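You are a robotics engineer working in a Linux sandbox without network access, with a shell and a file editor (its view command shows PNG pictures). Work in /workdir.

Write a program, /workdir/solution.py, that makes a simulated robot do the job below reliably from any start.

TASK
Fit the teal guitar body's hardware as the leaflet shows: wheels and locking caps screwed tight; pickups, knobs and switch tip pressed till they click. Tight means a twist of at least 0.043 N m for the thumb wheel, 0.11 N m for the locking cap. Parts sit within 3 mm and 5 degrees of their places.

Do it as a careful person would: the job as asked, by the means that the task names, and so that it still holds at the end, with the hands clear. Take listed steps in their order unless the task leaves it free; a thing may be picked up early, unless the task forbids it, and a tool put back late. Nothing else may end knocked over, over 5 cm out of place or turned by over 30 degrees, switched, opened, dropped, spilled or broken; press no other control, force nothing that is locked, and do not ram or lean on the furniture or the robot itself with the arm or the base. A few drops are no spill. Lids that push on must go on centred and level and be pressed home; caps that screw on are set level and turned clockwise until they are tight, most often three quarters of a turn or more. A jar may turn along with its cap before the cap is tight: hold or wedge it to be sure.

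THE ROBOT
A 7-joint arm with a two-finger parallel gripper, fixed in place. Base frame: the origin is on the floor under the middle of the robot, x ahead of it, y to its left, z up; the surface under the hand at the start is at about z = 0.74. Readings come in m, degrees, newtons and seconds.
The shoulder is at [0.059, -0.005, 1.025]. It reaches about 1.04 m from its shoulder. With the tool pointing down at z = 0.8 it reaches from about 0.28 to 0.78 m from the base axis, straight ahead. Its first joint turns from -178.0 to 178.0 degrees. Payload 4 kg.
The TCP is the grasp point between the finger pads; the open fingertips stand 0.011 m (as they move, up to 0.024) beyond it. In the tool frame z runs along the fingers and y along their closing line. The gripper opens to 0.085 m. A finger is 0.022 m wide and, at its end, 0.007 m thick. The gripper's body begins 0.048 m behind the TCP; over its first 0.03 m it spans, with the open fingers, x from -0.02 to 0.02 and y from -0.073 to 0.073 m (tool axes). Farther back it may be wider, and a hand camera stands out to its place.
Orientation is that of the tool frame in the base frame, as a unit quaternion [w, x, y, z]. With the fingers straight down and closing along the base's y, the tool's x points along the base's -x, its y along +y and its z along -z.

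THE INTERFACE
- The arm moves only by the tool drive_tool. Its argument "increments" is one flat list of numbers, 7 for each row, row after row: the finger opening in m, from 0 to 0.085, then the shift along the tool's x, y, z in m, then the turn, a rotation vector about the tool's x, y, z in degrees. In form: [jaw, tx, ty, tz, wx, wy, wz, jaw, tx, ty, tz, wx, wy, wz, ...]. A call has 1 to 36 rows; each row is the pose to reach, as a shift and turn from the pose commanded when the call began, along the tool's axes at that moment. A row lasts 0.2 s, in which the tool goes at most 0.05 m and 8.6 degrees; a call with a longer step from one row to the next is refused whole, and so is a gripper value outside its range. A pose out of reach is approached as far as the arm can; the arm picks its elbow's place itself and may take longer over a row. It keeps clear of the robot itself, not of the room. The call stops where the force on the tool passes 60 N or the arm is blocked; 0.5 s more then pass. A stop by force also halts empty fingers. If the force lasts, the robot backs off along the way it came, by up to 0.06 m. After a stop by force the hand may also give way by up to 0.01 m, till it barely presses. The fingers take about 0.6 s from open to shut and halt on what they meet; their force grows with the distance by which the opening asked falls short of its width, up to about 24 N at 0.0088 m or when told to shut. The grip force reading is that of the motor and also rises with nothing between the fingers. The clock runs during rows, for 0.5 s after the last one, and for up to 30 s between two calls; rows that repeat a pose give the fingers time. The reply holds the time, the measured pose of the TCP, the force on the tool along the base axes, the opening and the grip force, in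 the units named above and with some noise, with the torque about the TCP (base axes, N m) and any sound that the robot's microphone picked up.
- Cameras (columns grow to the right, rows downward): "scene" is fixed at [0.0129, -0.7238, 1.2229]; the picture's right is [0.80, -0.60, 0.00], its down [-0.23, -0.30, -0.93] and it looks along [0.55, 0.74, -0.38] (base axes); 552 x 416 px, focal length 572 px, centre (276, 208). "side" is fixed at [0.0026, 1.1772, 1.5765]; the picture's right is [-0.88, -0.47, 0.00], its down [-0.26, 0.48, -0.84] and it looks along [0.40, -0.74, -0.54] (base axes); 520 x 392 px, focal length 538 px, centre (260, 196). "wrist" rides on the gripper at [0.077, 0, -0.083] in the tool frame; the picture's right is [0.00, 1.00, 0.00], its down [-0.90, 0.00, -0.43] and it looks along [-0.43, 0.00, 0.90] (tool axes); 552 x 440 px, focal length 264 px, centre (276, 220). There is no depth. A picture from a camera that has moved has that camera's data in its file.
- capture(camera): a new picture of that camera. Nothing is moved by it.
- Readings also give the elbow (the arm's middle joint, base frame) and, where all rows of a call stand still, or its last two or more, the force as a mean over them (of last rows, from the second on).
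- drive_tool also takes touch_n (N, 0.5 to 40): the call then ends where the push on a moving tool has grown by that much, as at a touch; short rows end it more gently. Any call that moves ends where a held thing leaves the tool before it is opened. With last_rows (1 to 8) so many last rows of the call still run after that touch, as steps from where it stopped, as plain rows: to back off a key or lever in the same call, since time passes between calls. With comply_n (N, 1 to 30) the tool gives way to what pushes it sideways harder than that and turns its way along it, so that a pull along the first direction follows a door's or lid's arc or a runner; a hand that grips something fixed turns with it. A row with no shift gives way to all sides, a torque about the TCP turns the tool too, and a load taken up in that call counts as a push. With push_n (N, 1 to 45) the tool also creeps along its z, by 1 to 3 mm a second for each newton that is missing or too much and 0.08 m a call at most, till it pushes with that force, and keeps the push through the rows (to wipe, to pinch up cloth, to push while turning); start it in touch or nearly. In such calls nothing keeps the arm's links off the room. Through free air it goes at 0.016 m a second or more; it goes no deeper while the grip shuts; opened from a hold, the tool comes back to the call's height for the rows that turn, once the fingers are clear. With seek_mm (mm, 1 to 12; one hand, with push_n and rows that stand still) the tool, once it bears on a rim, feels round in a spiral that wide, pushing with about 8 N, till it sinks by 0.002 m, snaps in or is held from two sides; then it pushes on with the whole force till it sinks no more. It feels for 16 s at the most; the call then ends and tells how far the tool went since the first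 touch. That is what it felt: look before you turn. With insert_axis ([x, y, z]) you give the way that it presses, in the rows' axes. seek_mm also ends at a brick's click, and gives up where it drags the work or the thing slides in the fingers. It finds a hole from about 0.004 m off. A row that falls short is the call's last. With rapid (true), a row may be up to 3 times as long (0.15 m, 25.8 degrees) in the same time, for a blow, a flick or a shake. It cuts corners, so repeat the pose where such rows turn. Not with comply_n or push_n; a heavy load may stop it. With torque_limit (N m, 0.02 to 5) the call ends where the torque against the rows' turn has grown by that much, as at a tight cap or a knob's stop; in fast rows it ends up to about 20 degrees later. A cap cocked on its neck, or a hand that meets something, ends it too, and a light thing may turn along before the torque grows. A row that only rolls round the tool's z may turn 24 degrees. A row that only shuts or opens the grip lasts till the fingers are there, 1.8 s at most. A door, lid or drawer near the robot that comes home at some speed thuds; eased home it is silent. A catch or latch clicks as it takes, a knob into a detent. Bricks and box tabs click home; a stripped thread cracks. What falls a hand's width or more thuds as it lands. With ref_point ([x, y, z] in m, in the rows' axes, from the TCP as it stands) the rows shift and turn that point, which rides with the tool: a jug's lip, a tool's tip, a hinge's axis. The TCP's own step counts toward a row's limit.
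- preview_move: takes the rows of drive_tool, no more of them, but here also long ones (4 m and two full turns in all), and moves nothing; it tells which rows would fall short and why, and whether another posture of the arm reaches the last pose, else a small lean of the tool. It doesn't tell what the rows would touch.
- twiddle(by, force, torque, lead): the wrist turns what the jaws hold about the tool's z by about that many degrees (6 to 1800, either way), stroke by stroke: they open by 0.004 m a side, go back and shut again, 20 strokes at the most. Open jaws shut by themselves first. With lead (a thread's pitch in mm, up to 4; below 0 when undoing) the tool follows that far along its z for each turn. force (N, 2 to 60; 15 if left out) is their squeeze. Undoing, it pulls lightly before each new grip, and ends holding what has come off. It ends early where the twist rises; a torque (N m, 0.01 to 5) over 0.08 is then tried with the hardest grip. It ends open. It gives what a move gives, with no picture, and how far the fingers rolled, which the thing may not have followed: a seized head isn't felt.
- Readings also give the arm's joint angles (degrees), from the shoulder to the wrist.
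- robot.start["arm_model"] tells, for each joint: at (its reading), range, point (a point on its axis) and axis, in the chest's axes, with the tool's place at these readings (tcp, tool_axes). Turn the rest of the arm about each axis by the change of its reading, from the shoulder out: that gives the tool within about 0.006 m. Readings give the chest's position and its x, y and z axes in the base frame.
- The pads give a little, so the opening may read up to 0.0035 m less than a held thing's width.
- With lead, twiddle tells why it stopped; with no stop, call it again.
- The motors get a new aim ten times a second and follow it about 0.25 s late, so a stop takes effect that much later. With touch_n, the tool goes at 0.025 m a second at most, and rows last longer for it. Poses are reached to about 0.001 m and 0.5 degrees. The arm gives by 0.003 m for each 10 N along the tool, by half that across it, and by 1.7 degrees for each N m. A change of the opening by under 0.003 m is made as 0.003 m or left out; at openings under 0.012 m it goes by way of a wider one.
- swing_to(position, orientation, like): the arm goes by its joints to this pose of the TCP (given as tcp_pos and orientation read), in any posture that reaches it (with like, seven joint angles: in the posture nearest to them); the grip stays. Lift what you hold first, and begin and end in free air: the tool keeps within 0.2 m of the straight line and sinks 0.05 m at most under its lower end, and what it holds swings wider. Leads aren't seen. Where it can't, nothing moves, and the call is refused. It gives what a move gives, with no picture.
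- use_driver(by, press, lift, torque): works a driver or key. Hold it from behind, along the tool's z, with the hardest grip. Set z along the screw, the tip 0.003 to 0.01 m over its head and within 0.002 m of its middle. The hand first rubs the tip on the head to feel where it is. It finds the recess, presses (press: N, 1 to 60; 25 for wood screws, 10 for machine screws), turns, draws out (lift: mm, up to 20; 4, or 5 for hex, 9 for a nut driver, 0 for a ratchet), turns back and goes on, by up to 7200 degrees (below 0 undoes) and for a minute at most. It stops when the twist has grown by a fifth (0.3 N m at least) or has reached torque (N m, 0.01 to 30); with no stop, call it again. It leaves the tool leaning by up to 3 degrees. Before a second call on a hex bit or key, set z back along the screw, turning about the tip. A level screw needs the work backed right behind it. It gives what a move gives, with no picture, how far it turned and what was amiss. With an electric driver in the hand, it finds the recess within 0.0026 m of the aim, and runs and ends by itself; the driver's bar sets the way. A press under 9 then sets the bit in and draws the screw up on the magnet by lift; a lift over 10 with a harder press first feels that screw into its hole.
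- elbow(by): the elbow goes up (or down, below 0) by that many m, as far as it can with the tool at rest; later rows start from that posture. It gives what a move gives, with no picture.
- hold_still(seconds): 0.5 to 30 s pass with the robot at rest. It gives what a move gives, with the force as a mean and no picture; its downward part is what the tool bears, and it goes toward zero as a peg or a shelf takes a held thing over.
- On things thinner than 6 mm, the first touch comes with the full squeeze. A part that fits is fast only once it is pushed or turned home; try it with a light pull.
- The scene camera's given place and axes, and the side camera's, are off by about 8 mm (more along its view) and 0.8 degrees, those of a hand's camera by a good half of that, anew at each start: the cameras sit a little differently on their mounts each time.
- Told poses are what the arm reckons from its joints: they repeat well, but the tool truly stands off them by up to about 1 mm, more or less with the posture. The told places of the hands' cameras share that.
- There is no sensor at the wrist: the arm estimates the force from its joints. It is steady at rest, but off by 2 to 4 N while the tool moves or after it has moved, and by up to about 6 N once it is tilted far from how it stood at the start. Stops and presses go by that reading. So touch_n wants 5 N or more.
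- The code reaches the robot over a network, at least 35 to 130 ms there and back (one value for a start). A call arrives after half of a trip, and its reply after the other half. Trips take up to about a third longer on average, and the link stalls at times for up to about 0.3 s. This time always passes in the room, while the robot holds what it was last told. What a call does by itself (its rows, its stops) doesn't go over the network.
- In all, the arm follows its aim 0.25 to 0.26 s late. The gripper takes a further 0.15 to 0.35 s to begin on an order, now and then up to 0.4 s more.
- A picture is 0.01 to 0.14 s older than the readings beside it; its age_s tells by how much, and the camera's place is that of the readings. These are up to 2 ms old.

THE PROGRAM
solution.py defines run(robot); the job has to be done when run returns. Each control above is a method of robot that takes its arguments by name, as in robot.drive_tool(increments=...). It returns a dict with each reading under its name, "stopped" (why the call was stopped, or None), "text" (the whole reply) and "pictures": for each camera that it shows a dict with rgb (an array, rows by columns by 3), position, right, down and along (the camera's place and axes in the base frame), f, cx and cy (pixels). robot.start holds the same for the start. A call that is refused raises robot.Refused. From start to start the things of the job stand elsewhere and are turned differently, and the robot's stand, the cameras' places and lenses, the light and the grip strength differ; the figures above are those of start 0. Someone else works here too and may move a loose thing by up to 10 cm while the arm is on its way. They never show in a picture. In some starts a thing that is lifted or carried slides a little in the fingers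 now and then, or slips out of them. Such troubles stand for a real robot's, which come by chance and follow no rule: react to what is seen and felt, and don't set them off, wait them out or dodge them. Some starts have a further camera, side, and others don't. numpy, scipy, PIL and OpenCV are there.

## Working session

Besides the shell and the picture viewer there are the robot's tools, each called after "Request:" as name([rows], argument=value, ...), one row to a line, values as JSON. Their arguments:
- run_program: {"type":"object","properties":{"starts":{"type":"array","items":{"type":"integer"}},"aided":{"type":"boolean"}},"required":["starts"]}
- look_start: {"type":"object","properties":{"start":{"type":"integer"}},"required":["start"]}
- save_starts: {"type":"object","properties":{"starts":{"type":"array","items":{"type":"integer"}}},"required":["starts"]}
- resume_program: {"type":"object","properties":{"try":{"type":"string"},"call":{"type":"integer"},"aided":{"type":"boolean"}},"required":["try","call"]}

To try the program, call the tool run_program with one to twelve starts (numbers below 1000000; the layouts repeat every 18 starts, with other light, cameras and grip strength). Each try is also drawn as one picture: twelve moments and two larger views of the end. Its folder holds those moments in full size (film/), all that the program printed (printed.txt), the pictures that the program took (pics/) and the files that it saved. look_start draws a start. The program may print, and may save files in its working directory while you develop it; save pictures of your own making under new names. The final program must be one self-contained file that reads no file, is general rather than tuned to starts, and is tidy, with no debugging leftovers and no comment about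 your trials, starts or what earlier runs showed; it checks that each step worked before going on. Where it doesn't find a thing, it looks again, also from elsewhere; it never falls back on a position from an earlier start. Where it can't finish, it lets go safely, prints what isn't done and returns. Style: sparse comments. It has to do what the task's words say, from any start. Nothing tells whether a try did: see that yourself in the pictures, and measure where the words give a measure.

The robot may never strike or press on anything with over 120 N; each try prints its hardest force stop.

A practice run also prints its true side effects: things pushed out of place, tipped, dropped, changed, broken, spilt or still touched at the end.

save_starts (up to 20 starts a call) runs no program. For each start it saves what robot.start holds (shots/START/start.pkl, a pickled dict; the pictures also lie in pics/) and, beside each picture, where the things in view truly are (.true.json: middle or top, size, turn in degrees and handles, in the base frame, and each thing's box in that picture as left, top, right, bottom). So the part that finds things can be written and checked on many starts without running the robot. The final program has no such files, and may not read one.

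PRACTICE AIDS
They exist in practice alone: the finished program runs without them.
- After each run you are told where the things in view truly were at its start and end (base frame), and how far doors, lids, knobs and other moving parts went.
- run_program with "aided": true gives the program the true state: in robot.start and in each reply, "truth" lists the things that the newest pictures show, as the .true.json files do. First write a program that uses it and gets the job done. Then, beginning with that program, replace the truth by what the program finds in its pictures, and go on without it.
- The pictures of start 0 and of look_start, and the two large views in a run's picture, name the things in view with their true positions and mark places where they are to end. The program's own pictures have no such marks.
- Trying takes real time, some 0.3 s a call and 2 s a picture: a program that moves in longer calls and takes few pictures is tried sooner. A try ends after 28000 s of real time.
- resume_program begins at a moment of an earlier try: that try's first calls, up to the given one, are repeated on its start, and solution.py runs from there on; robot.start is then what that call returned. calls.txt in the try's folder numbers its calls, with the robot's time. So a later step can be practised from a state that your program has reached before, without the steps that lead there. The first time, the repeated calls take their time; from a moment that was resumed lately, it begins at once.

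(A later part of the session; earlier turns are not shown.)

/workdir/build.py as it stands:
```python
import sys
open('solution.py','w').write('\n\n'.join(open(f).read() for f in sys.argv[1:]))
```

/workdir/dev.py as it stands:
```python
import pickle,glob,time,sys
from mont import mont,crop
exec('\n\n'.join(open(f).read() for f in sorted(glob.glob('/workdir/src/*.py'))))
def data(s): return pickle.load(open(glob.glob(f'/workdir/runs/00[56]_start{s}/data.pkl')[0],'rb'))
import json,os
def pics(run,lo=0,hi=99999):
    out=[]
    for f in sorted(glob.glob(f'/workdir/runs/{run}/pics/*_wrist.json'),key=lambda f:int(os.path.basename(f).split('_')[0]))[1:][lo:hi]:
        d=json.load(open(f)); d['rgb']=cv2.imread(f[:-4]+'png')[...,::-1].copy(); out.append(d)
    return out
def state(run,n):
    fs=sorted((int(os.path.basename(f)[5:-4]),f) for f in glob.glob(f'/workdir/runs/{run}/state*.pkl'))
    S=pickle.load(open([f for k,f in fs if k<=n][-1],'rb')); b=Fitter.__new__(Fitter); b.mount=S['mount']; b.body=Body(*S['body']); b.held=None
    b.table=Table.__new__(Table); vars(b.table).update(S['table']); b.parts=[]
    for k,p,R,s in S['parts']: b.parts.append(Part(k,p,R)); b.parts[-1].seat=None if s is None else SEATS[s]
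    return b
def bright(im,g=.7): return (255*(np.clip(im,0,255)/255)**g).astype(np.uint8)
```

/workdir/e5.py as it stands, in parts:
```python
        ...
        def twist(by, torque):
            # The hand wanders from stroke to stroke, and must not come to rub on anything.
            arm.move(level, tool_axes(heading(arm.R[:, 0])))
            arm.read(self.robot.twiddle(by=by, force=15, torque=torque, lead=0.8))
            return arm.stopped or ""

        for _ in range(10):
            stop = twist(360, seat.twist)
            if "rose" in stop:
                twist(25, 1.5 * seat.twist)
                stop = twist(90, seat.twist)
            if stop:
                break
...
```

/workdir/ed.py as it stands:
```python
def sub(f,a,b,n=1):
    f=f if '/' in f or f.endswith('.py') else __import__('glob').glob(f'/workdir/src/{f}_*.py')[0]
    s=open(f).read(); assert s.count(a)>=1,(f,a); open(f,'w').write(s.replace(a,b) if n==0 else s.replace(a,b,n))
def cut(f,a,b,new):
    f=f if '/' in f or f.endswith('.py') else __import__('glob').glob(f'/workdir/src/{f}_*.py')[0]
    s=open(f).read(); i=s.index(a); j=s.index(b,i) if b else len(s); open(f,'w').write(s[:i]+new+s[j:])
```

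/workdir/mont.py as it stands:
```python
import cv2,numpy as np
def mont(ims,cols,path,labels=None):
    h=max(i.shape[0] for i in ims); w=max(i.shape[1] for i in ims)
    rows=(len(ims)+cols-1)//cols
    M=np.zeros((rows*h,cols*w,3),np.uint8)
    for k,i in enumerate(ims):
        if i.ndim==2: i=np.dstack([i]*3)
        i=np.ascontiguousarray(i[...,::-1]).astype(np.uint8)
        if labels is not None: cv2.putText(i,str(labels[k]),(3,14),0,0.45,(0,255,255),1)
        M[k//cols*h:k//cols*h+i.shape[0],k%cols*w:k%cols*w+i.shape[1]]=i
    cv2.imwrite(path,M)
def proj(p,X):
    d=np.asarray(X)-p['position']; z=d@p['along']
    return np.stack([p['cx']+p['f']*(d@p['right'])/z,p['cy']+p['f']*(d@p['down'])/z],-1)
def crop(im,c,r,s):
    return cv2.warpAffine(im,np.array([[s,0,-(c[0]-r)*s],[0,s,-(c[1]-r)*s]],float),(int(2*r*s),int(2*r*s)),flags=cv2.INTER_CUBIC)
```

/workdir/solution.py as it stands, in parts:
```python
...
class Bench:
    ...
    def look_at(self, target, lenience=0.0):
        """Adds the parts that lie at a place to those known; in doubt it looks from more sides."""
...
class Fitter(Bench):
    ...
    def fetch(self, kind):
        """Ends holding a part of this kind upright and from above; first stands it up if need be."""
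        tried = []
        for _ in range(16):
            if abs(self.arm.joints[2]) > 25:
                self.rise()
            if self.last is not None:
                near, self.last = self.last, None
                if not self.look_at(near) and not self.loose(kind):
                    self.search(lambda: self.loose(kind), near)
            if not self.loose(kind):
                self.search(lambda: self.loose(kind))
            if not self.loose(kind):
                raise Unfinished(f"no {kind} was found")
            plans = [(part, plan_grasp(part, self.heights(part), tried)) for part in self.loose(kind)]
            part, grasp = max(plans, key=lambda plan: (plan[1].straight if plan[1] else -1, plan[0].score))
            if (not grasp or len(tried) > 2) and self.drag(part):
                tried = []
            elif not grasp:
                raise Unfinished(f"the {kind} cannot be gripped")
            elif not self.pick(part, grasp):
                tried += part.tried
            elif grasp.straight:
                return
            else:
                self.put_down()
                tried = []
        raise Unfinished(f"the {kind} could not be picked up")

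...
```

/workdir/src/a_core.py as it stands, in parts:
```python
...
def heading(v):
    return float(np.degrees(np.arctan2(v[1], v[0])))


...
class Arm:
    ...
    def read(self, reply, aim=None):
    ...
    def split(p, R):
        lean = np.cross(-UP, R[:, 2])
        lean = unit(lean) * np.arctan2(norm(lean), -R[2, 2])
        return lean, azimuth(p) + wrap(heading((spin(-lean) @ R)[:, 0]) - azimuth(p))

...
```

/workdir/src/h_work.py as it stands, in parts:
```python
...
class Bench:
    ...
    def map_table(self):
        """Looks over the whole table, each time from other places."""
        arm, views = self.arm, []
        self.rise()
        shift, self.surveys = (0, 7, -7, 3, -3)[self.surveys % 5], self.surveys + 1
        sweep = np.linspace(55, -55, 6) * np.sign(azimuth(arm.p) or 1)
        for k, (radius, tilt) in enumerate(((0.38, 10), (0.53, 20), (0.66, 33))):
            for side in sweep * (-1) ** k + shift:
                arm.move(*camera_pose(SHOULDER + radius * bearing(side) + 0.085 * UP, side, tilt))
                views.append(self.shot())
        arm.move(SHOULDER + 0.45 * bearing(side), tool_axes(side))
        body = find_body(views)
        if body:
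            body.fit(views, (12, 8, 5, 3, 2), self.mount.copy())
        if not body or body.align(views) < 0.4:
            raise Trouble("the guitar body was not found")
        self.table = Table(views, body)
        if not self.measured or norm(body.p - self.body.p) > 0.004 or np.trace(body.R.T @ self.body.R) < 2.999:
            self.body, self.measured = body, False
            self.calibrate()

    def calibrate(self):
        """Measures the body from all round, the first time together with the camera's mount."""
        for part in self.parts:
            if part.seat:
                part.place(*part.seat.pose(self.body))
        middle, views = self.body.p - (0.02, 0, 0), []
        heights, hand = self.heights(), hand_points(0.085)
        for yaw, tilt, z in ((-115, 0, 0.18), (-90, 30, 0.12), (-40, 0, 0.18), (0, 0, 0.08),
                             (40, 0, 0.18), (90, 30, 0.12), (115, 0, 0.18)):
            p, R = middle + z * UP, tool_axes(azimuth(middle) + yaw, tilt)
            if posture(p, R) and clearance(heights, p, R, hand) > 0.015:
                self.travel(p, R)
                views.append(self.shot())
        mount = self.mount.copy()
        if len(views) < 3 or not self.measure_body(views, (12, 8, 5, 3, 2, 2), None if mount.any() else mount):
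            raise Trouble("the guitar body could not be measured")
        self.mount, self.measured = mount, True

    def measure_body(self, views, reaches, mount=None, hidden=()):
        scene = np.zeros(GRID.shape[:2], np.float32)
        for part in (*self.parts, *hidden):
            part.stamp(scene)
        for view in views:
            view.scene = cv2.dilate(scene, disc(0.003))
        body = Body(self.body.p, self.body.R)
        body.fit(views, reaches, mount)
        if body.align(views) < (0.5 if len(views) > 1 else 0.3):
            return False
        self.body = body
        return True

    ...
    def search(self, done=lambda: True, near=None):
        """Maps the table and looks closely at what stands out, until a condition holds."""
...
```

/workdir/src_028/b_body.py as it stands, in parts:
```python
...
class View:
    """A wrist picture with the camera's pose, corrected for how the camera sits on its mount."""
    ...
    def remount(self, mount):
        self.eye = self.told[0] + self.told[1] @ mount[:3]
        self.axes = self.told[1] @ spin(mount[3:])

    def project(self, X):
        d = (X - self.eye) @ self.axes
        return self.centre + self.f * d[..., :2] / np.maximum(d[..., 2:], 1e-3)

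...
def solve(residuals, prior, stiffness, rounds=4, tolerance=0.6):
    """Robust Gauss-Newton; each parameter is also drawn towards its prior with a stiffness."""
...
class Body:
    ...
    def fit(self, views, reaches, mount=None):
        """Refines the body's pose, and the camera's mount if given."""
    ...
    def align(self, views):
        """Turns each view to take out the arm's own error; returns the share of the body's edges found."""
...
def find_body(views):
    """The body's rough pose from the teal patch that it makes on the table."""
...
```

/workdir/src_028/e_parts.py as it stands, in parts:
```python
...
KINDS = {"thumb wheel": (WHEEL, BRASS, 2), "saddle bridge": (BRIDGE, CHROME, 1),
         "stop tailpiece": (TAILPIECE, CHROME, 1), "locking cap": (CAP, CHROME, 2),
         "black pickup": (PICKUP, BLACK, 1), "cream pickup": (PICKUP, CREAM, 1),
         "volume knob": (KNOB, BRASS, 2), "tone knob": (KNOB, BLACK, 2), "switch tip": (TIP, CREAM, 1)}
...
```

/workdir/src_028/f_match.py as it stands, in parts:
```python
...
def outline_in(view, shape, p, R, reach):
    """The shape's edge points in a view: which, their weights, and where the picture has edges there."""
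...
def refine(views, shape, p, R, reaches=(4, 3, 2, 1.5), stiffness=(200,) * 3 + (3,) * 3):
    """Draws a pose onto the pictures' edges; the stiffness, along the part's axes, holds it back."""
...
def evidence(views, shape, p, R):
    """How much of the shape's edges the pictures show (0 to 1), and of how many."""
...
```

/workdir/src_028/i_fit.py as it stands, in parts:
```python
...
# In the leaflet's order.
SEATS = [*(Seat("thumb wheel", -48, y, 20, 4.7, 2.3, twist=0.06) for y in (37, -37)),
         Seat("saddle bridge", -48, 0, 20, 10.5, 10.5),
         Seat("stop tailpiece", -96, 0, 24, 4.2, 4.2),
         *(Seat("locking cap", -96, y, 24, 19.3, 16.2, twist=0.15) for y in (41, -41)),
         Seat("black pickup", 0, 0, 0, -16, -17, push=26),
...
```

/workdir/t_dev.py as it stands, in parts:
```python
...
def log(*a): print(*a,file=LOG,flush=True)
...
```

View /workdir/v/b.png

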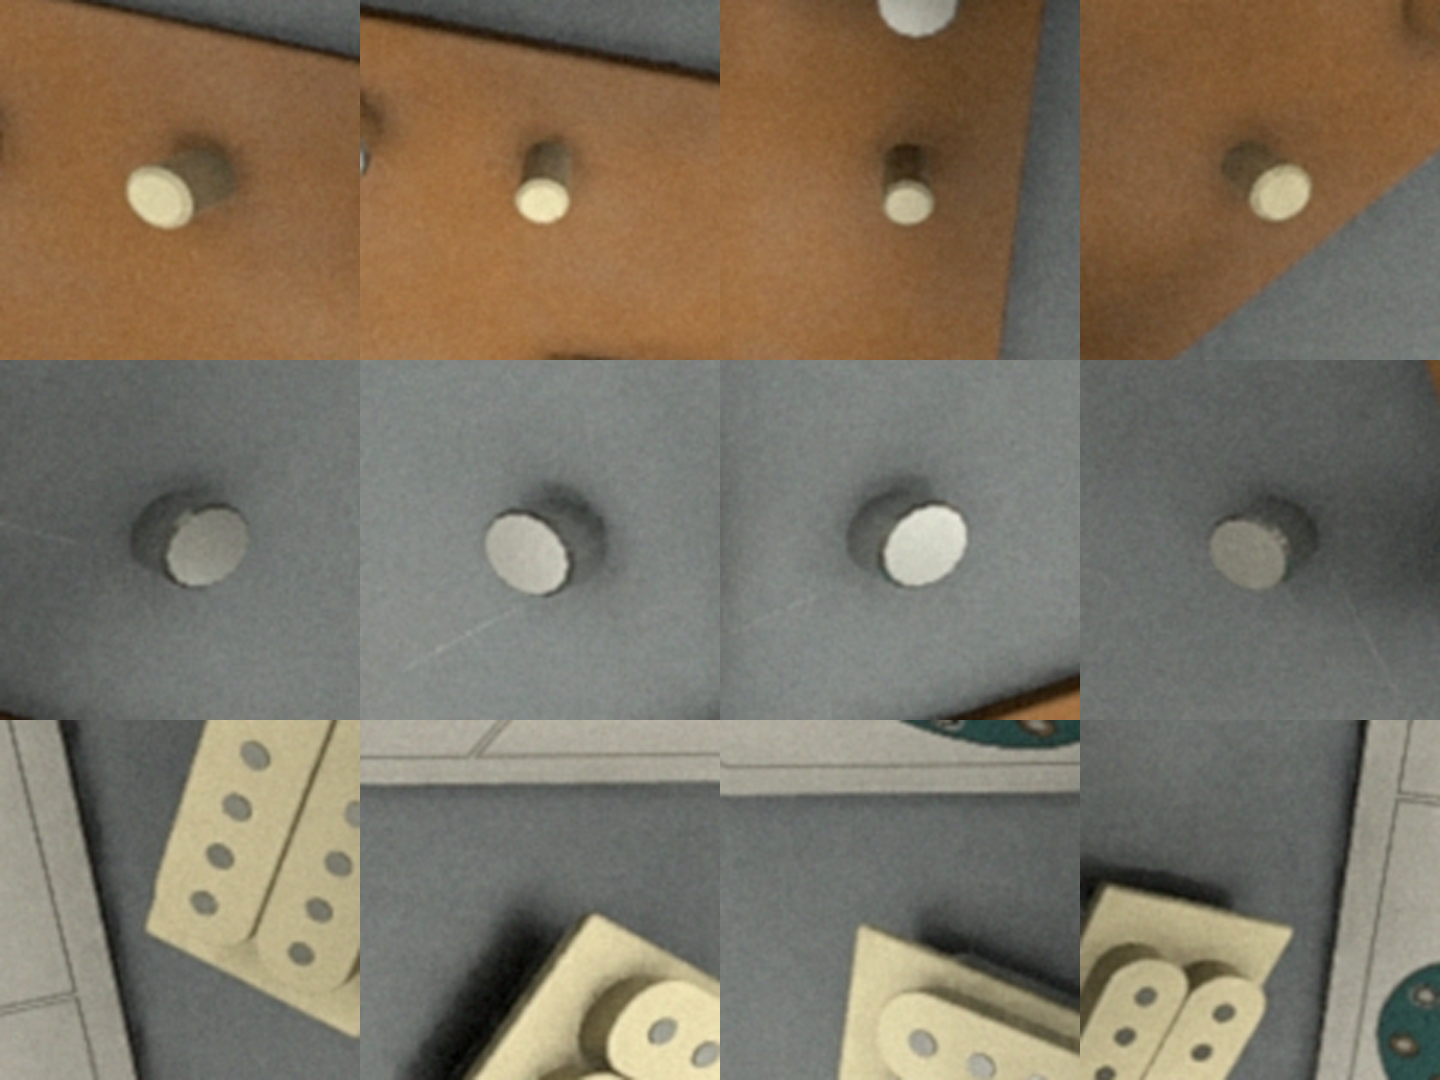

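```bash
cd /workdir && export OMP_NUM_THREADS=1 OPENBLAS_NUM_THREADS=1 && cat > t55.py <<'E'
from dev import *
import re
def looks(run,upto=400):
    L=open(f'runs/{run}/log.txt').read().split('\n'); out=[]
    for l in L:
        m=re.match(r'\s*c(\d+) p(\d+) look_at .*-> \(<([a-z ]+) (\[[^]]*\]) T(\d+) s([\d.]+)',l)
        if m and int(m[1])<upto and int(m[5])==0 and KINDS[m[3]][0].round: out.append((int(m[2]),m[3],np.array(eval(m[4])),float(m[6])))
    return out
for run in sys.argv[1:]:
    b=state(run,400); print(run,(b.mount*1e3).round(1))
    sets=[]
    for k,kind,p,s in looks(run):
        vs=[View(q,b.mount) for q in pics(run,k,k+4)]; sh=KINDS[kind][0]
        p,R=refine(vs,sh,p,np.eye(3)); single=[]
        for v in vs:
            q,S=refine([v],sh,p,R,stiffness=(200,200,5000,1000,1000,1000)); single.append((evidence([v],sh,q,S)[0],v.project(q)-v.project(p)))
        print(kind,s,round(evidence(vs,sh,p,R)[0],2),'single',round(np.mean([a for a,_ in single]),2),[d.round(1).tolist() for _,d in single])
E
python3 t55.py 030_start4000 030_start4004 030_start4002; sed -n 200,216p runs/030_start4002/log.txt | cut -c1-200;  sed -n 250,262p runs/030_start4002/log.txt | cut -c1-200
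```

```text
030_start4000 [ 5.6 -2.6 -5.   1.2  6.1 -5.1]
thumb wheel 0.68 0.67 single 0.9 [[0.9, -0.4], [0.4, 0.8], [1.0, -2.5], [0.3, 0.3]]
volume knob 0.66 0.66 single 0.89 [[0.2, 2.0], [0.8, 0.3], [0.8, -0.0], [0.4, -0.8]]
thumb wheel 0.72 0.71 single 0.87 [[0.3, -0.9], [0.6, 0.3], [0.9, -0.0], [0.8, 1.3]]
volume knob 0.66 0.66 single 0.88 [[0.3, 1.0], [0.8, 0.1], [1.5, 0.2], [0.4, -0.5]]
tone knob 0.6 0.62 single 0.83 [[0.3, -0.9], [1.3, 0.6], [0.8, 0.2], [0.8, 1.3]]
locking cap 0.68 0.68 single 0.88 [[0.3, -0.3], [1.0, -0.0], [0.6, -0.0], [0.3, 1.7]]
tone knob 0.66 0.65 single 0.84 [[0.9, 1.0], [0.4, 0.1], [0.7, 0.2], [1.0, -1.8]]
030_start4004 [ 5.3 -0.7  1.7 -2.   5.1 -2.1]
thumb wheel 0.91 0.9 single 0.95 [[0.2, -0.2], [-0.3, -0.1], [0.6, 0.1], [-0.4, -0.3]]
volume knob 0.81 0.81 single 0.89 [[-0.1, 0.1], [0.7, -0.3], [-0.0, 0.2], [0.5, -0.8]]
thumb wheel 0.87 0.86 single 0.89 [[0.0, -0.1], [0.3, -0.0], [-0.4, 0.0], [0.4, -0.4]]
tone knob 0.83 0.83 single 0.86 [[0.3, -0.5], [-0.4, 0.1], [0.2, 0.0], [-0.1, -0.3]]
tone knob 0.81 0.8 single 0.85 [[0.0, -0.6], [-0.1, 0.1], [0.6, 0.0], [-0.0, -0.0]]
locking cap 0.71 0.72 single 0.82 [[0.1, -0.5], [0.4, 0.2], [-0.1, -0.1], [1.0, -0.9]]
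locking cap 0.8 0.79 single 0.86 [[0.3, -0.8], [-0.3, -0.0], [0.4, 0.3], [-0.0, -0.2]]
volume knob 0.85 0.83 single 0.92 [[0.0, -1.2], [0.0, 0.2], [0.2, 0.1], [-0.1, -0.3]]
030_start4002 [-4.8 -3.1 -4.4 -9.3 -2.2  0.8]
volume knob 0.77 0.77 single 0.82 [[0.2, -0.6], [0.1, -0.0], [0.7, 0.0], [-0.0, 0.1]]
locking cap 0.75 0.76 single 0.82 [[-0.6, -0.1], [0.7, -0.0], [0.1, -0.2], [-0.3, -0.6]]
volume knob 0.76 0.76 single 0.85 [[0.1, -0.7], [0.2, 0.0], [0.8, -0.3], [-0.3, 0.3]]
locking cap 0.79 0.78 single 0.86 [[0.1, 0.2], [0.7, -0.2], [0.4, -0.0], [0.5, -0.6]]
thumb wheel 0.77 0.76 single 0.89 [[0.4, -1.4], [-0.1, 0.2], [1.0, -0.1], [-0.1, 0.0]]
thumb wheel 0.76 0.75 single 0.85 [[0.0, 0.2], [0.5, -0.3], [0.1, 0.3], [0.3, -1.4]]
tone knob 0.71 0.71 single 0.79 [[0.1, -0.0], [0.7, 0.3], [0.2, 0.1], [0.1, -0.9]]
thumb wheel 0.71 0.7 single 0.85 [[-0.7, 0.2], [0.3, -0.1], [0.5, 0.1], [-1.6, -1.2]]
    c767 p185 look_in_hand  -> (V 0.0005 0.6517) 
    c770 p186 look_in_hand  -> (V 0.0005 0.8537) 
      body True 0.62 [0.4 0.8 0. ]
    c773 p187 feel_down [0.3603, 0.1216, 0.8101] -> 0.0076 tool xy [ 0.2 -0.2] h 9.1 F[0.4, -0.7, 0.5]
    c776 p187 feel_down [0.3601, 0.1212, 0.8101] -> 0.0018 tool xy [-0.1 -0.3] h 3.3 F[0.3, -0.1, 3.6]
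      ! drive_tool 18 [0.3597, 0.1216, 0.8108] 0.0249 [-2.8, -0.5, 18.5] ['heard: snap']
  c780 p187 height_on [tone knob -134,-121] -> 0.0026 (0.8164 [0.9, 0.8, -0.2] 0.0382)
c792 p191 fit [switch tip 154,84]
  c792 p191 fetch switch tip
    c792 p191 rise  -> None 
      c798 p192 feel_down [0.4525, -0.2901, 0.7761] 0.0040 7 -> 0.0002 
    c794 p191 pick <switch tip [0.454, -0.2787, 0.755] T90 s0.62> G(straight=False tilt36 yaw-98 jaw0.026 off[3.2, 0.0, 23.9]) -> True w0.0121 j[-40.0, 61.0, 25.0, 73.0, -43.0, 85.0, -21.0]
    c800 p192 put_down 
      c801 p192 feel_down [0.4852, -0.3093, 0.7654] -> 0.0071 
    c804 p192 look_at [0.5009, -0.2956, 0.76] -> () 
    c828 p200 search _ [0.5009, -0.2956, 0.76]
        c828 p200 rise  -> None 
        c1344 p369 rise  -> None 
      c1344 p369 map_table  -> None (None, '[0.4753, -0.0176, 0.781]', [-4.8, -3.1, -4.4, -9.3, -2.2, 0.8])
      c1401 p387 look_at [0.501, -0.2975, 0.751] 0.0500 -> (<switch tip [0.501, -0.2971, 0.7578] T0 s0.56>) 
      c1429 p396 feel_down [0.501, -0.2971, 0.7766] 0.0040 7 -> 0.0001 
    c1425 p395 pick <switch tip [0.501, -0.2971, 0.7578] T0 s0.56> G(straight=True tilt0 yaw-40 jaw0.026 off[0.0, 0.0, 18.8]) -> True w0.0117 j[-34.0, 48.0, 0.0, 88.0, -1.0, 45.0, -5.0]
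  c1431 p396 set_on [switch tip 154,84]
    c1431 p396 look_in_hand  -> (V 0.0005 0.6746) 
    c1434 p397 look_in_hand  -> (V 0.0001 0.6918) 
      body True 0.93 [-1.2 -2.1  0.1]
    c1437 p398 feel_down [0.55, -0.1775, 0.8203] -> 0.0038 tool xy [ 0.1 -1.2] h 15.5 F[0.7, 2.0, 4.9]
      ! drive_tool 18 [0.5506, -0.1765, 0.8176] 0.0117 [-3.7, 3.1, 16.8] ['heard: snap']
  c1441 p398 height_on [switch tip 154,84] -> 0.0089 (0.6934 [-0.1, -0.0, 0.4] 0.4092)
c1453 p402 rise  -> None 
```

```bash
cd /workdir && export OMP_NUM_THREADS=1 OPENBLAS_NUM_THREADS=1 && cat > t56.py <<'E'
from dev import *
import re
def looks(run,upto=400):
    L=open(f'runs/{run}/log.txt').read().split('\n'); out=[]
    for l in L:
        m=re.match(r'\s*c(\d+) p(\d+) look_at .*-> \(<([a-z ]+) (\[[^]]*\]) T(\d+) s([\d.]+)',l)
        if m and int(m[1])<upto and int(m[5])==0 and KINDS[m[3]][0].round: out.append((int(m[2]),m[3],np.array(eval(m[4])),float(m[6])))
    return out
def ba(sets,mount,nf):
    m0=mount.copy(); mount=mount.copy(); f0=sets[0][0][0].f; df=0
    for reach in (3,3,2,1.5):
        seen=[[outline_in(v,sh,p,np.eye(3),reach) for v in vs] for vs,sh,p in sets]
        def res(x):
            out=[]
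            for i,((vs,sh,p),ss) in enumerate(zip(sets,seen)):
                for v,(k,w,q,n,off,st) in zip(vs,ss):
                    v.remount(mount+x[:6]); v.f=f0*(1+df+x[6])
                    out.append((((v.project(sh.P[k]+p+x[7+3*i:10+3*i])-q)*n).sum(1)-off)*np.sqrt(w*np.clip(st/.25-.1,0,1)))
            return np.concatenate(out)
        x,r=solve(res,np.r_[m0-mount,-df,np.zeros(3*len(sets))],np.r_[[1000]*3,[500]*3,100 if nf else 1e6,[200]*3*len(sets)].astype(float),5,reach/3)
        res(x); mount+=x[:6]; df+=x[6]
        for i,s in enumerate(sets): s[2]=s[2]+x[7+3*i:10+3*i]
    return mount,df
for run in sys.argv[1:]:
  for nf in (0,1):
    b=state(run,400)
    sets=[[[View(q,b.mount) for q in pics(run,k,k+4)],KINDS[kind][0],p] for k,kind,p,s in looks(run)]
    sc=lambda:np.array([evidence(vs,sh,*refine(vs,sh,p,np.eye(3)))[0] for vs,sh,p in sets])
    s0=sc(); P0=np.array([s[2] for s in sets]); m,df=ba(sets,b.mount,nf); s1=sc(); P1=np.array([s[2] for s in sets])
    print(run,(b.mount*1e3).round(1),((m-b.mount)*1e3).round(1),round(df,4),s0.mean().round(2),s1.mean().round(2),s0.min().round(2),s1.min().round(2),((P1-P0).mean(0)*1e3).round(1))
E
python3 t56.py 030_start4000 030_start4004 030_start4002 030_start4006 030_start4011
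```

```text
030_start4000 [ 5.6 -2.6 -5.   1.2  6.1 -5.1] [ 0.3 -0.2 -0.1 -0.8 -3.2  7.6] -0.0 0.67 0.85 0.62 0.8 [ 0.2 -0.1  0. ]
030_start4000 [ 5.6 -2.6 -5.   1.2  6.1 -5.1] [ 0.3  0.2  0.1 -0.6 -3.2  7.5] -0.0069 0.67 0.85 0.62 0.8 [ 0.2 -0.   1.1]
030_start4004 [ 5.3 -0.7  1.7 -2.   5.1 -2.1] [-0.1  0.7  0.3 -0.2 -0.   1.6] 0.0 0.82 0.87 0.72 0.8 [-0.3 -0.   0.7]
030_start4004 [ 5.3 -0.7  1.7 -2.   5.1 -2.1] [-0.1  0.4  0.1 -0.4 -0.1  1.6] 0.0046 0.82 0.87 0.72 0.81 [-0.3 -0.   0.1]
030_start4002 [-4.8 -3.1 -4.4 -9.3 -2.2  0.8] [ 0.5  0.3  1.1  1.3 -2.4  4.9] 0.0 0.75 0.83 0.7 0.79 [-0.1 -0.1 -0.6]
030_start4002 [-4.8 -3.1 -4.4 -9.3 -2.2  0.8] [ 0.5  0.1  0.6  0.9 -2.5  4.9] 0.0055 0.75 0.83 0.7 0.79 [-0.1 -0.1 -0.9]
030_start4006 [-4.7  1.2 -2.6 -6.8  0.7 -2.7] [ 0.3  0.4  0.1  0.2 -0.4  0.5] -0.0 0.85 0.88 0.79 0.81 [-0.2 -0.2  0.4]
030_start4006 [-4.7  1.2 -2.6 -6.8  0.7 -2.7] [ 0.3  0.4  0.1  0.2 -0.4  0.5] -0.0005 0.85 0.88 0.79 0.81 [-0.2 -0.2  0.4]
030_start4011 [ 0.9 -0.8  2.7 -4.   3.9  0.8] [ 0.3  0.1  0.1 -1.2 -1.3  0.9] -0.0 0.85 0.86 0.79 0.81 [-0.1 -0.1  0.3]
030_start4011 [ 0.9 -0.8  2.7 -4.   3.9  0.8] [ 0.4  0.2  0.1 -1.2 -1.4  0.9] -0.0021 0.85 0.87 0.79 0.81 [-0.1 -0.1  0.6]
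```

```bash
cd /workdir && export OMP_NUM_THREADS=1 OPENBLAS_NUM_THREADS=1 && cat > t57.py <<'E'
exec(open('t56.py').read().split('for run in sys.argv')[0])
for run in sys.argv[1:]:
    b=state(run,100); L=looks(run); first=int(re.search(r'p(\d+) look_at',open(f'runs/{run}/log.txt').read())[1])
    P=pics(run); res=[]
    def sc(m):
        return np.array([evidence(vs,sh,*refine(vs,sh,p,np.eye(3)))[0] for vs,sh,p in [[[View(q,m) for q in P[k:k+4]],KINDS[kind][0],p] for k,kind,p,s in L]])
    s=sc(b.mount); out=f'{run[4:]} now {s.mean():.2f} {s.min():.2f}'
    m=np.zeros(6); vs=[View(q,m) for q in P[:first]]; body=Body(b.body.p,b.body.R); body.fit(vs,(12,8,5,3,2,2),m)
    s=sc(m); out+=f' | all {s.mean():.2f} {s.min():.2f} {((m-b.mount)*1e3).round(1)} dp{((body.p-b.body.p)*1e3).round(1)} yaw {heading(body.R[:,0])-heading(b.body.R[:,0]):.2f}'
    sets=[[[View(q,b.mount) for q in P[k:k+4]],KINDS[kind][0],p] for k,kind,p,s in L]; m2,_=ba(sets,b.mount,0); s=sc(m2)
    print(out,f'| ba {s.mean():.2f} {s.min():.2f} {((m2-b.mount)*1e3).round(1)[3:]}',flush=True)
E
(python3 t57.py $(ls runs | grep "^030" | head -6) > o1.txt &  python3 t57.py $(ls runs | grep "^030" | tail -6) > o2.txt; wait); cat o1.txt o2.txt
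```

```text
start4000 now 0.67 0.62 | all 0.80 0.74 [ 0.9  0.5 -0.   1.7 -4.1  9.6] dp[-0.2 -0.1  0. ] yaw -0.57 | ba 0.85 0.80 [-0.8 -3.2  7.6]
start4001 now 0.88 0.84 | all 0.89 0.84 [ 0.1  0.3  0.1  1.2 -0.1 -0.8] dp[-0.1  0.  -0. ] yaw 0.04 | ba 0.89 0.84 [-0.3 -0.3 -0.7]
start4002 now 0.75 0.70 | all 0.80 0.76 [ 0.9  0.3 -0.   1.2 -3.6  4.9] dp[-0.1 -0.2 -0. ] yaw -0.31 | ba 0.83 0.79 [ 1.3 -2.4  4.9]
start4003 now 0.88 0.84 | all 0.88 0.84 [-0.3  0.  -0.   0.2  1.3 -1.2] dp[-0.  0.  0.] yaw 0.09 | ba 0.89 0.86 [-0.5  0.9 -1. ]
start4004 now 0.82 0.72 | all 0.84 0.73 [ 0.   0.2  0.1  0.6 -0.3  1.7] dp[-0.1 -0.  -0.1] yaw -0.09 | ba 0.87 0.80 [-0.2 -0.   1.6]
start4005 now 0.87 0.84 | all 0.88 0.85 [ 0.   0.2 -0.   0.8 -0.2  0.3] dp[-0. -0. -0.] yaw -0.02 | ba 0.88 0.85 [ 0.3  0.  -0.1]
start4006 now 0.85 0.79 | all 0.85 0.79 [-0.   0.3  0.   1.  -0.   0.6] dp[-0. -0. -0.] yaw -0.02 | ba 0.87 0.80 [ 0.2 -0.4  0.5]
start4007 now 0.75 0.68 | all 0.78 0.73 [ 0.6  0.5  0.   1.9 -2.4  3. ] dp[-0.1 -0.2 -0. ] yaw -0.22 | ba 0.85 0.80 [ 1.  -2.   3.9]
start4008 now 0.87 0.84 | all 0.87 0.84 [-0.   0.1  0.1  0.3  0.  -0.1] dp[-0. -0. -0.] yaw 0.01 | ba 0.88 0.86 [-1.8  0.3  0.3]
start4009 now 0.86 0.81 | all 0.87 0.83 [ 0.1  0.1 -0.2  0.2 -0.3 -1. ] dp[-0. -0.  0.] yaw 0.04 | ba 0.89 0.86 [ 0.6  0.5 -0.9]
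start4010 now 0.86 0.83 | all 0.86 0.83 [ 0.5  0.3 -0.   1.  -1.8  1.5] dp[-0.1 -0.2  0. ] yaw -0.12 | ba 0.88 0.85 [ 0.6 -0.9 -0.2]
start4011 now 0.85 0.79 | all 0.86 0.80 [ 0.2  0.1  0.   0.5 -0.8  0.8] dp[-0.  0.  0.] yaw -0.06 | ba 0.86 0.81 [-1.2 -1.3  0.9]
```

```bash
cd /workdir && export OMP_NUM_THREADS=1 OPENBLAS_NUM_THREADS=1 && cat > e6.py <<'E'
from ed import *
sub('h','''            self.calibrate()

    def calibrate(self):''','''            self.calibrate(views)

    def calibrate(self, survey):''')
sub('h','''        mount = self.mount.copy()
        if len(views) < 3 or not self.measure_body(views, (12, 8, 5, 3, 2, 2), None if mount.any() else mount):
''','''        mount, reaches = self.mount.copy(), (12, 8, 5, 3, 2, 2)
        if not mount.any():
            # Only views from different places tell a roll of the camera from a turn of the body.
            self.body.fit(views + survey, reaches, mount)
        if len(views) < 3 or not self.measure_body(views, reaches):
''')
sub('h','def measure_body(self, views, reaches, mount=None, hidden=()):','def measure_body(self, views, reaches, hidden=()):')
sub('h','        body.fit(views, reaches, mount)\n        if body.align','        body.fit(views, reaches)\n        if body.align')
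sub('i','''        for _ in range(10):
            stop = twist(360, seat.twist)
            if "rose" in stop:
                twist(25, 1.5 * seat.twist)
                stop = twist(90, seat.twist)
''','''        # Pads that keep slipping are asked for a smaller margin.
        for torque in seat.twist * np.repeat((1.37, 1.15), 5):
            stop = twist(360, torque)
            if "rose" in stop:
                twist(25, 1.5 * torque)
                stop = twist(90, torque)
''')
sub('i','torque=torque, lead','torque=float(torque), lead')
sub('i','twist=0.06)','twist=0.043)'); sub('i','twist=0.15)','twist=0.11)')
E
python3 e6.py && cat > t58.py <<'E'
exec(open('t56.py').read().split('for run in sys.argv')[0])
for run in sys.argv[1:]:
    b=state(run,100); L=looks(run); first=int(re.search(r'p(\d+) look_at',open(f'runs/{run}/log.txt').read())[1]); P=pics(run,0,130)
    old=b.body; b.parts=[]; m=np.zeros(6); sv=[View(q,m) for q in P[:18]]; body=find_body(sv); body.fit(sv,(12,8,5,3,2),m.copy()); a=body.align(sv); b.body=body
    vs=[View(q,m) for q in P[18:first]]; b.body.fit(vs+sv,(12,8,5,3,2,2),m); p1=b.body.p; ok=b.measure_body(vs,(12,8,5,3,2,2))
    s=np.array([evidence(vs,sh,*refine(vs,sh,p,np.eye(3)))[0] for vs,sh,p in [[[View(q,m) for q in P[k:k+4]],KINDS[kind][0],p] for k,kind,p,s in L if k<125]])
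    print(run,ok,round(a,2),s.mean().round(2),s.min().round(2),np.mean([l[3] for l in L]).round(2),b.body.p.round(4),((b.body.p-p1)*1e3).round(1),round(heading(b.body.R[:,0]),2),round(heading(old.R[:,0]),2),flush=True)
E
(python3 t58.py $(ls runs | grep "^030") > o1.txt &  python3 t58.py $(ls runs | grep "^028") > o2.txt; wait); cat o1.txt o2.txt
```

```text
030_start4000 True 0.94 0.8 0.74 0.67 [ 0.544  -0.0192  0.782 ] [ 0.1 -0.1  0. ] -90.03 -89.49
030_start4001 True 0.93 0.89 0.84 0.89 [0.4642 0.0345 0.782 ] [ 0.1  0.  -0. ] -93.12 -93.15
030_start4002 True 0.93 0.8 0.76 0.75 [ 0.4747 -0.0186  0.7819] [0.1 0.  0. ] -93.01 -92.73
030_start4003 True 0.95 0.88 0.84 0.88 [0.514  0.0525 0.7819] [ 0.  0. -0.] -89.56 -89.64
030_start4004 True 0.95 0.84 0.73 0.82 [0.5541 0.0311 0.7817] [ 0.1 -0.  -0.1] -92.4 -92.31
030_start4005 True 0.94 0.88 0.84 0.88 [ 0.5863 -0.1736  0.7818] [ 0. -0. -0.] -87.49 -87.47
030_start4006 True 0.95 0.85 0.78 0.85 [ 0.5957 -0.0682  0.7818] [ 0.  -0.  -0.1] -90.02 -89.99
030_start4007 True 0.93 0.78 0.73 0.77 [ 0.5188 -0.0076  0.7818] [0.1 0.  0. ] -84.98 -84.81
030_start4008 True 0.95 0.87 0.85 0.88 [0.6465 0.0323 0.7819] [ 0.  0. -0.] -90.06 -90.06
030_start4009 True 0.95 0.87 0.83 0.86 [0.5952 0.0322 0.7819] [0.  0.1 0. ] -90.02 -90.07
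030_start4010 True 0.92 0.86 0.83 0.87 [ 0.5663 -0.014   0.7818] [ 0.1  0.1 -0. ] -93.31 -93.21
030_start4011 True 0.93 0.86 0.8 0.86 [ 0.4772 -0.0282  0.7819] [ 0.  -0.1 -0. ] -88.87 -88.82
028_start306 True 0.94 0.77 0.64 0.75 [0.6252 0.1436 0.7817] [ 0.1  0.  -0.1] -89.35 -89.31
028_start307 True 0.94 0.83 0.78 0.83 [ 0.5241 -0.017   0.7819] [0. 0. 0.] -89.9 -89.92
028_start308 True 0.96 0.89 0.84 0.86 [0.6448 0.1326 0.7818] [ 0.1 -0.  -0. ] -90.0 -89.79
028_start311 True 0.91 0.84 0.8 0.81 [0.4645 0.0328 0.7818] [ 0.  -0.  -0.1] -93.16 -92.94
028_start312 True 0.94 0.86 0.82 0.86 [ 0.4735 -0.0173  0.7819] [0. 0. 0.] -92.94 -92.84
028_start313 True 0.94 0.88 0.82 0.88 [0.5125 0.0523 0.7819] [-0. -0. -0.] -89.61 -89.54
028_start314 True 0.96 0.83 0.78 0.81 [0.5527 0.0309 0.7818] [0.  0.1 0. ] -92.4 -92.57
028_start316 True 0.94 0.86 0.77 0.86 [ 0.5961 -0.0677  0.7821] [-0.  -0.   0.1] -89.97 -89.91
028_start318 True 0.93 0.86 0.81 0.85 [0.6447 0.0327 0.7822] [0.  0.  0.1] -90.03 -90.05
028_start319 True 0.96 0.89 0.86 0.89 [0.5952 0.0326 0.7818] [ 0. -0. -0.] -90.02 -90.04
028_start321 True 0.9 0.83 0.77 0.83 [ 0.4768 -0.0279  0.7819] [0.1 0.  0. ] -88.82 -88.83
028_start322 True 0.95 0.89 0.86 0.89 [0.6024 0.1226 0.7819] [ 0.  0. -0.] -89.68 -89.71
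```

```bash
cd /workdir && python3 - <<'E'
from ed import *
sub('i','if not self.look_at(near) and','if not self.look_at(near, 0.05 * (not tried)) and')
E
python3 build.py src/*.py t_dev.py && python3 -c "import ast;ast.parse(open('solution.py').read())"
```

```text
(no output)
```

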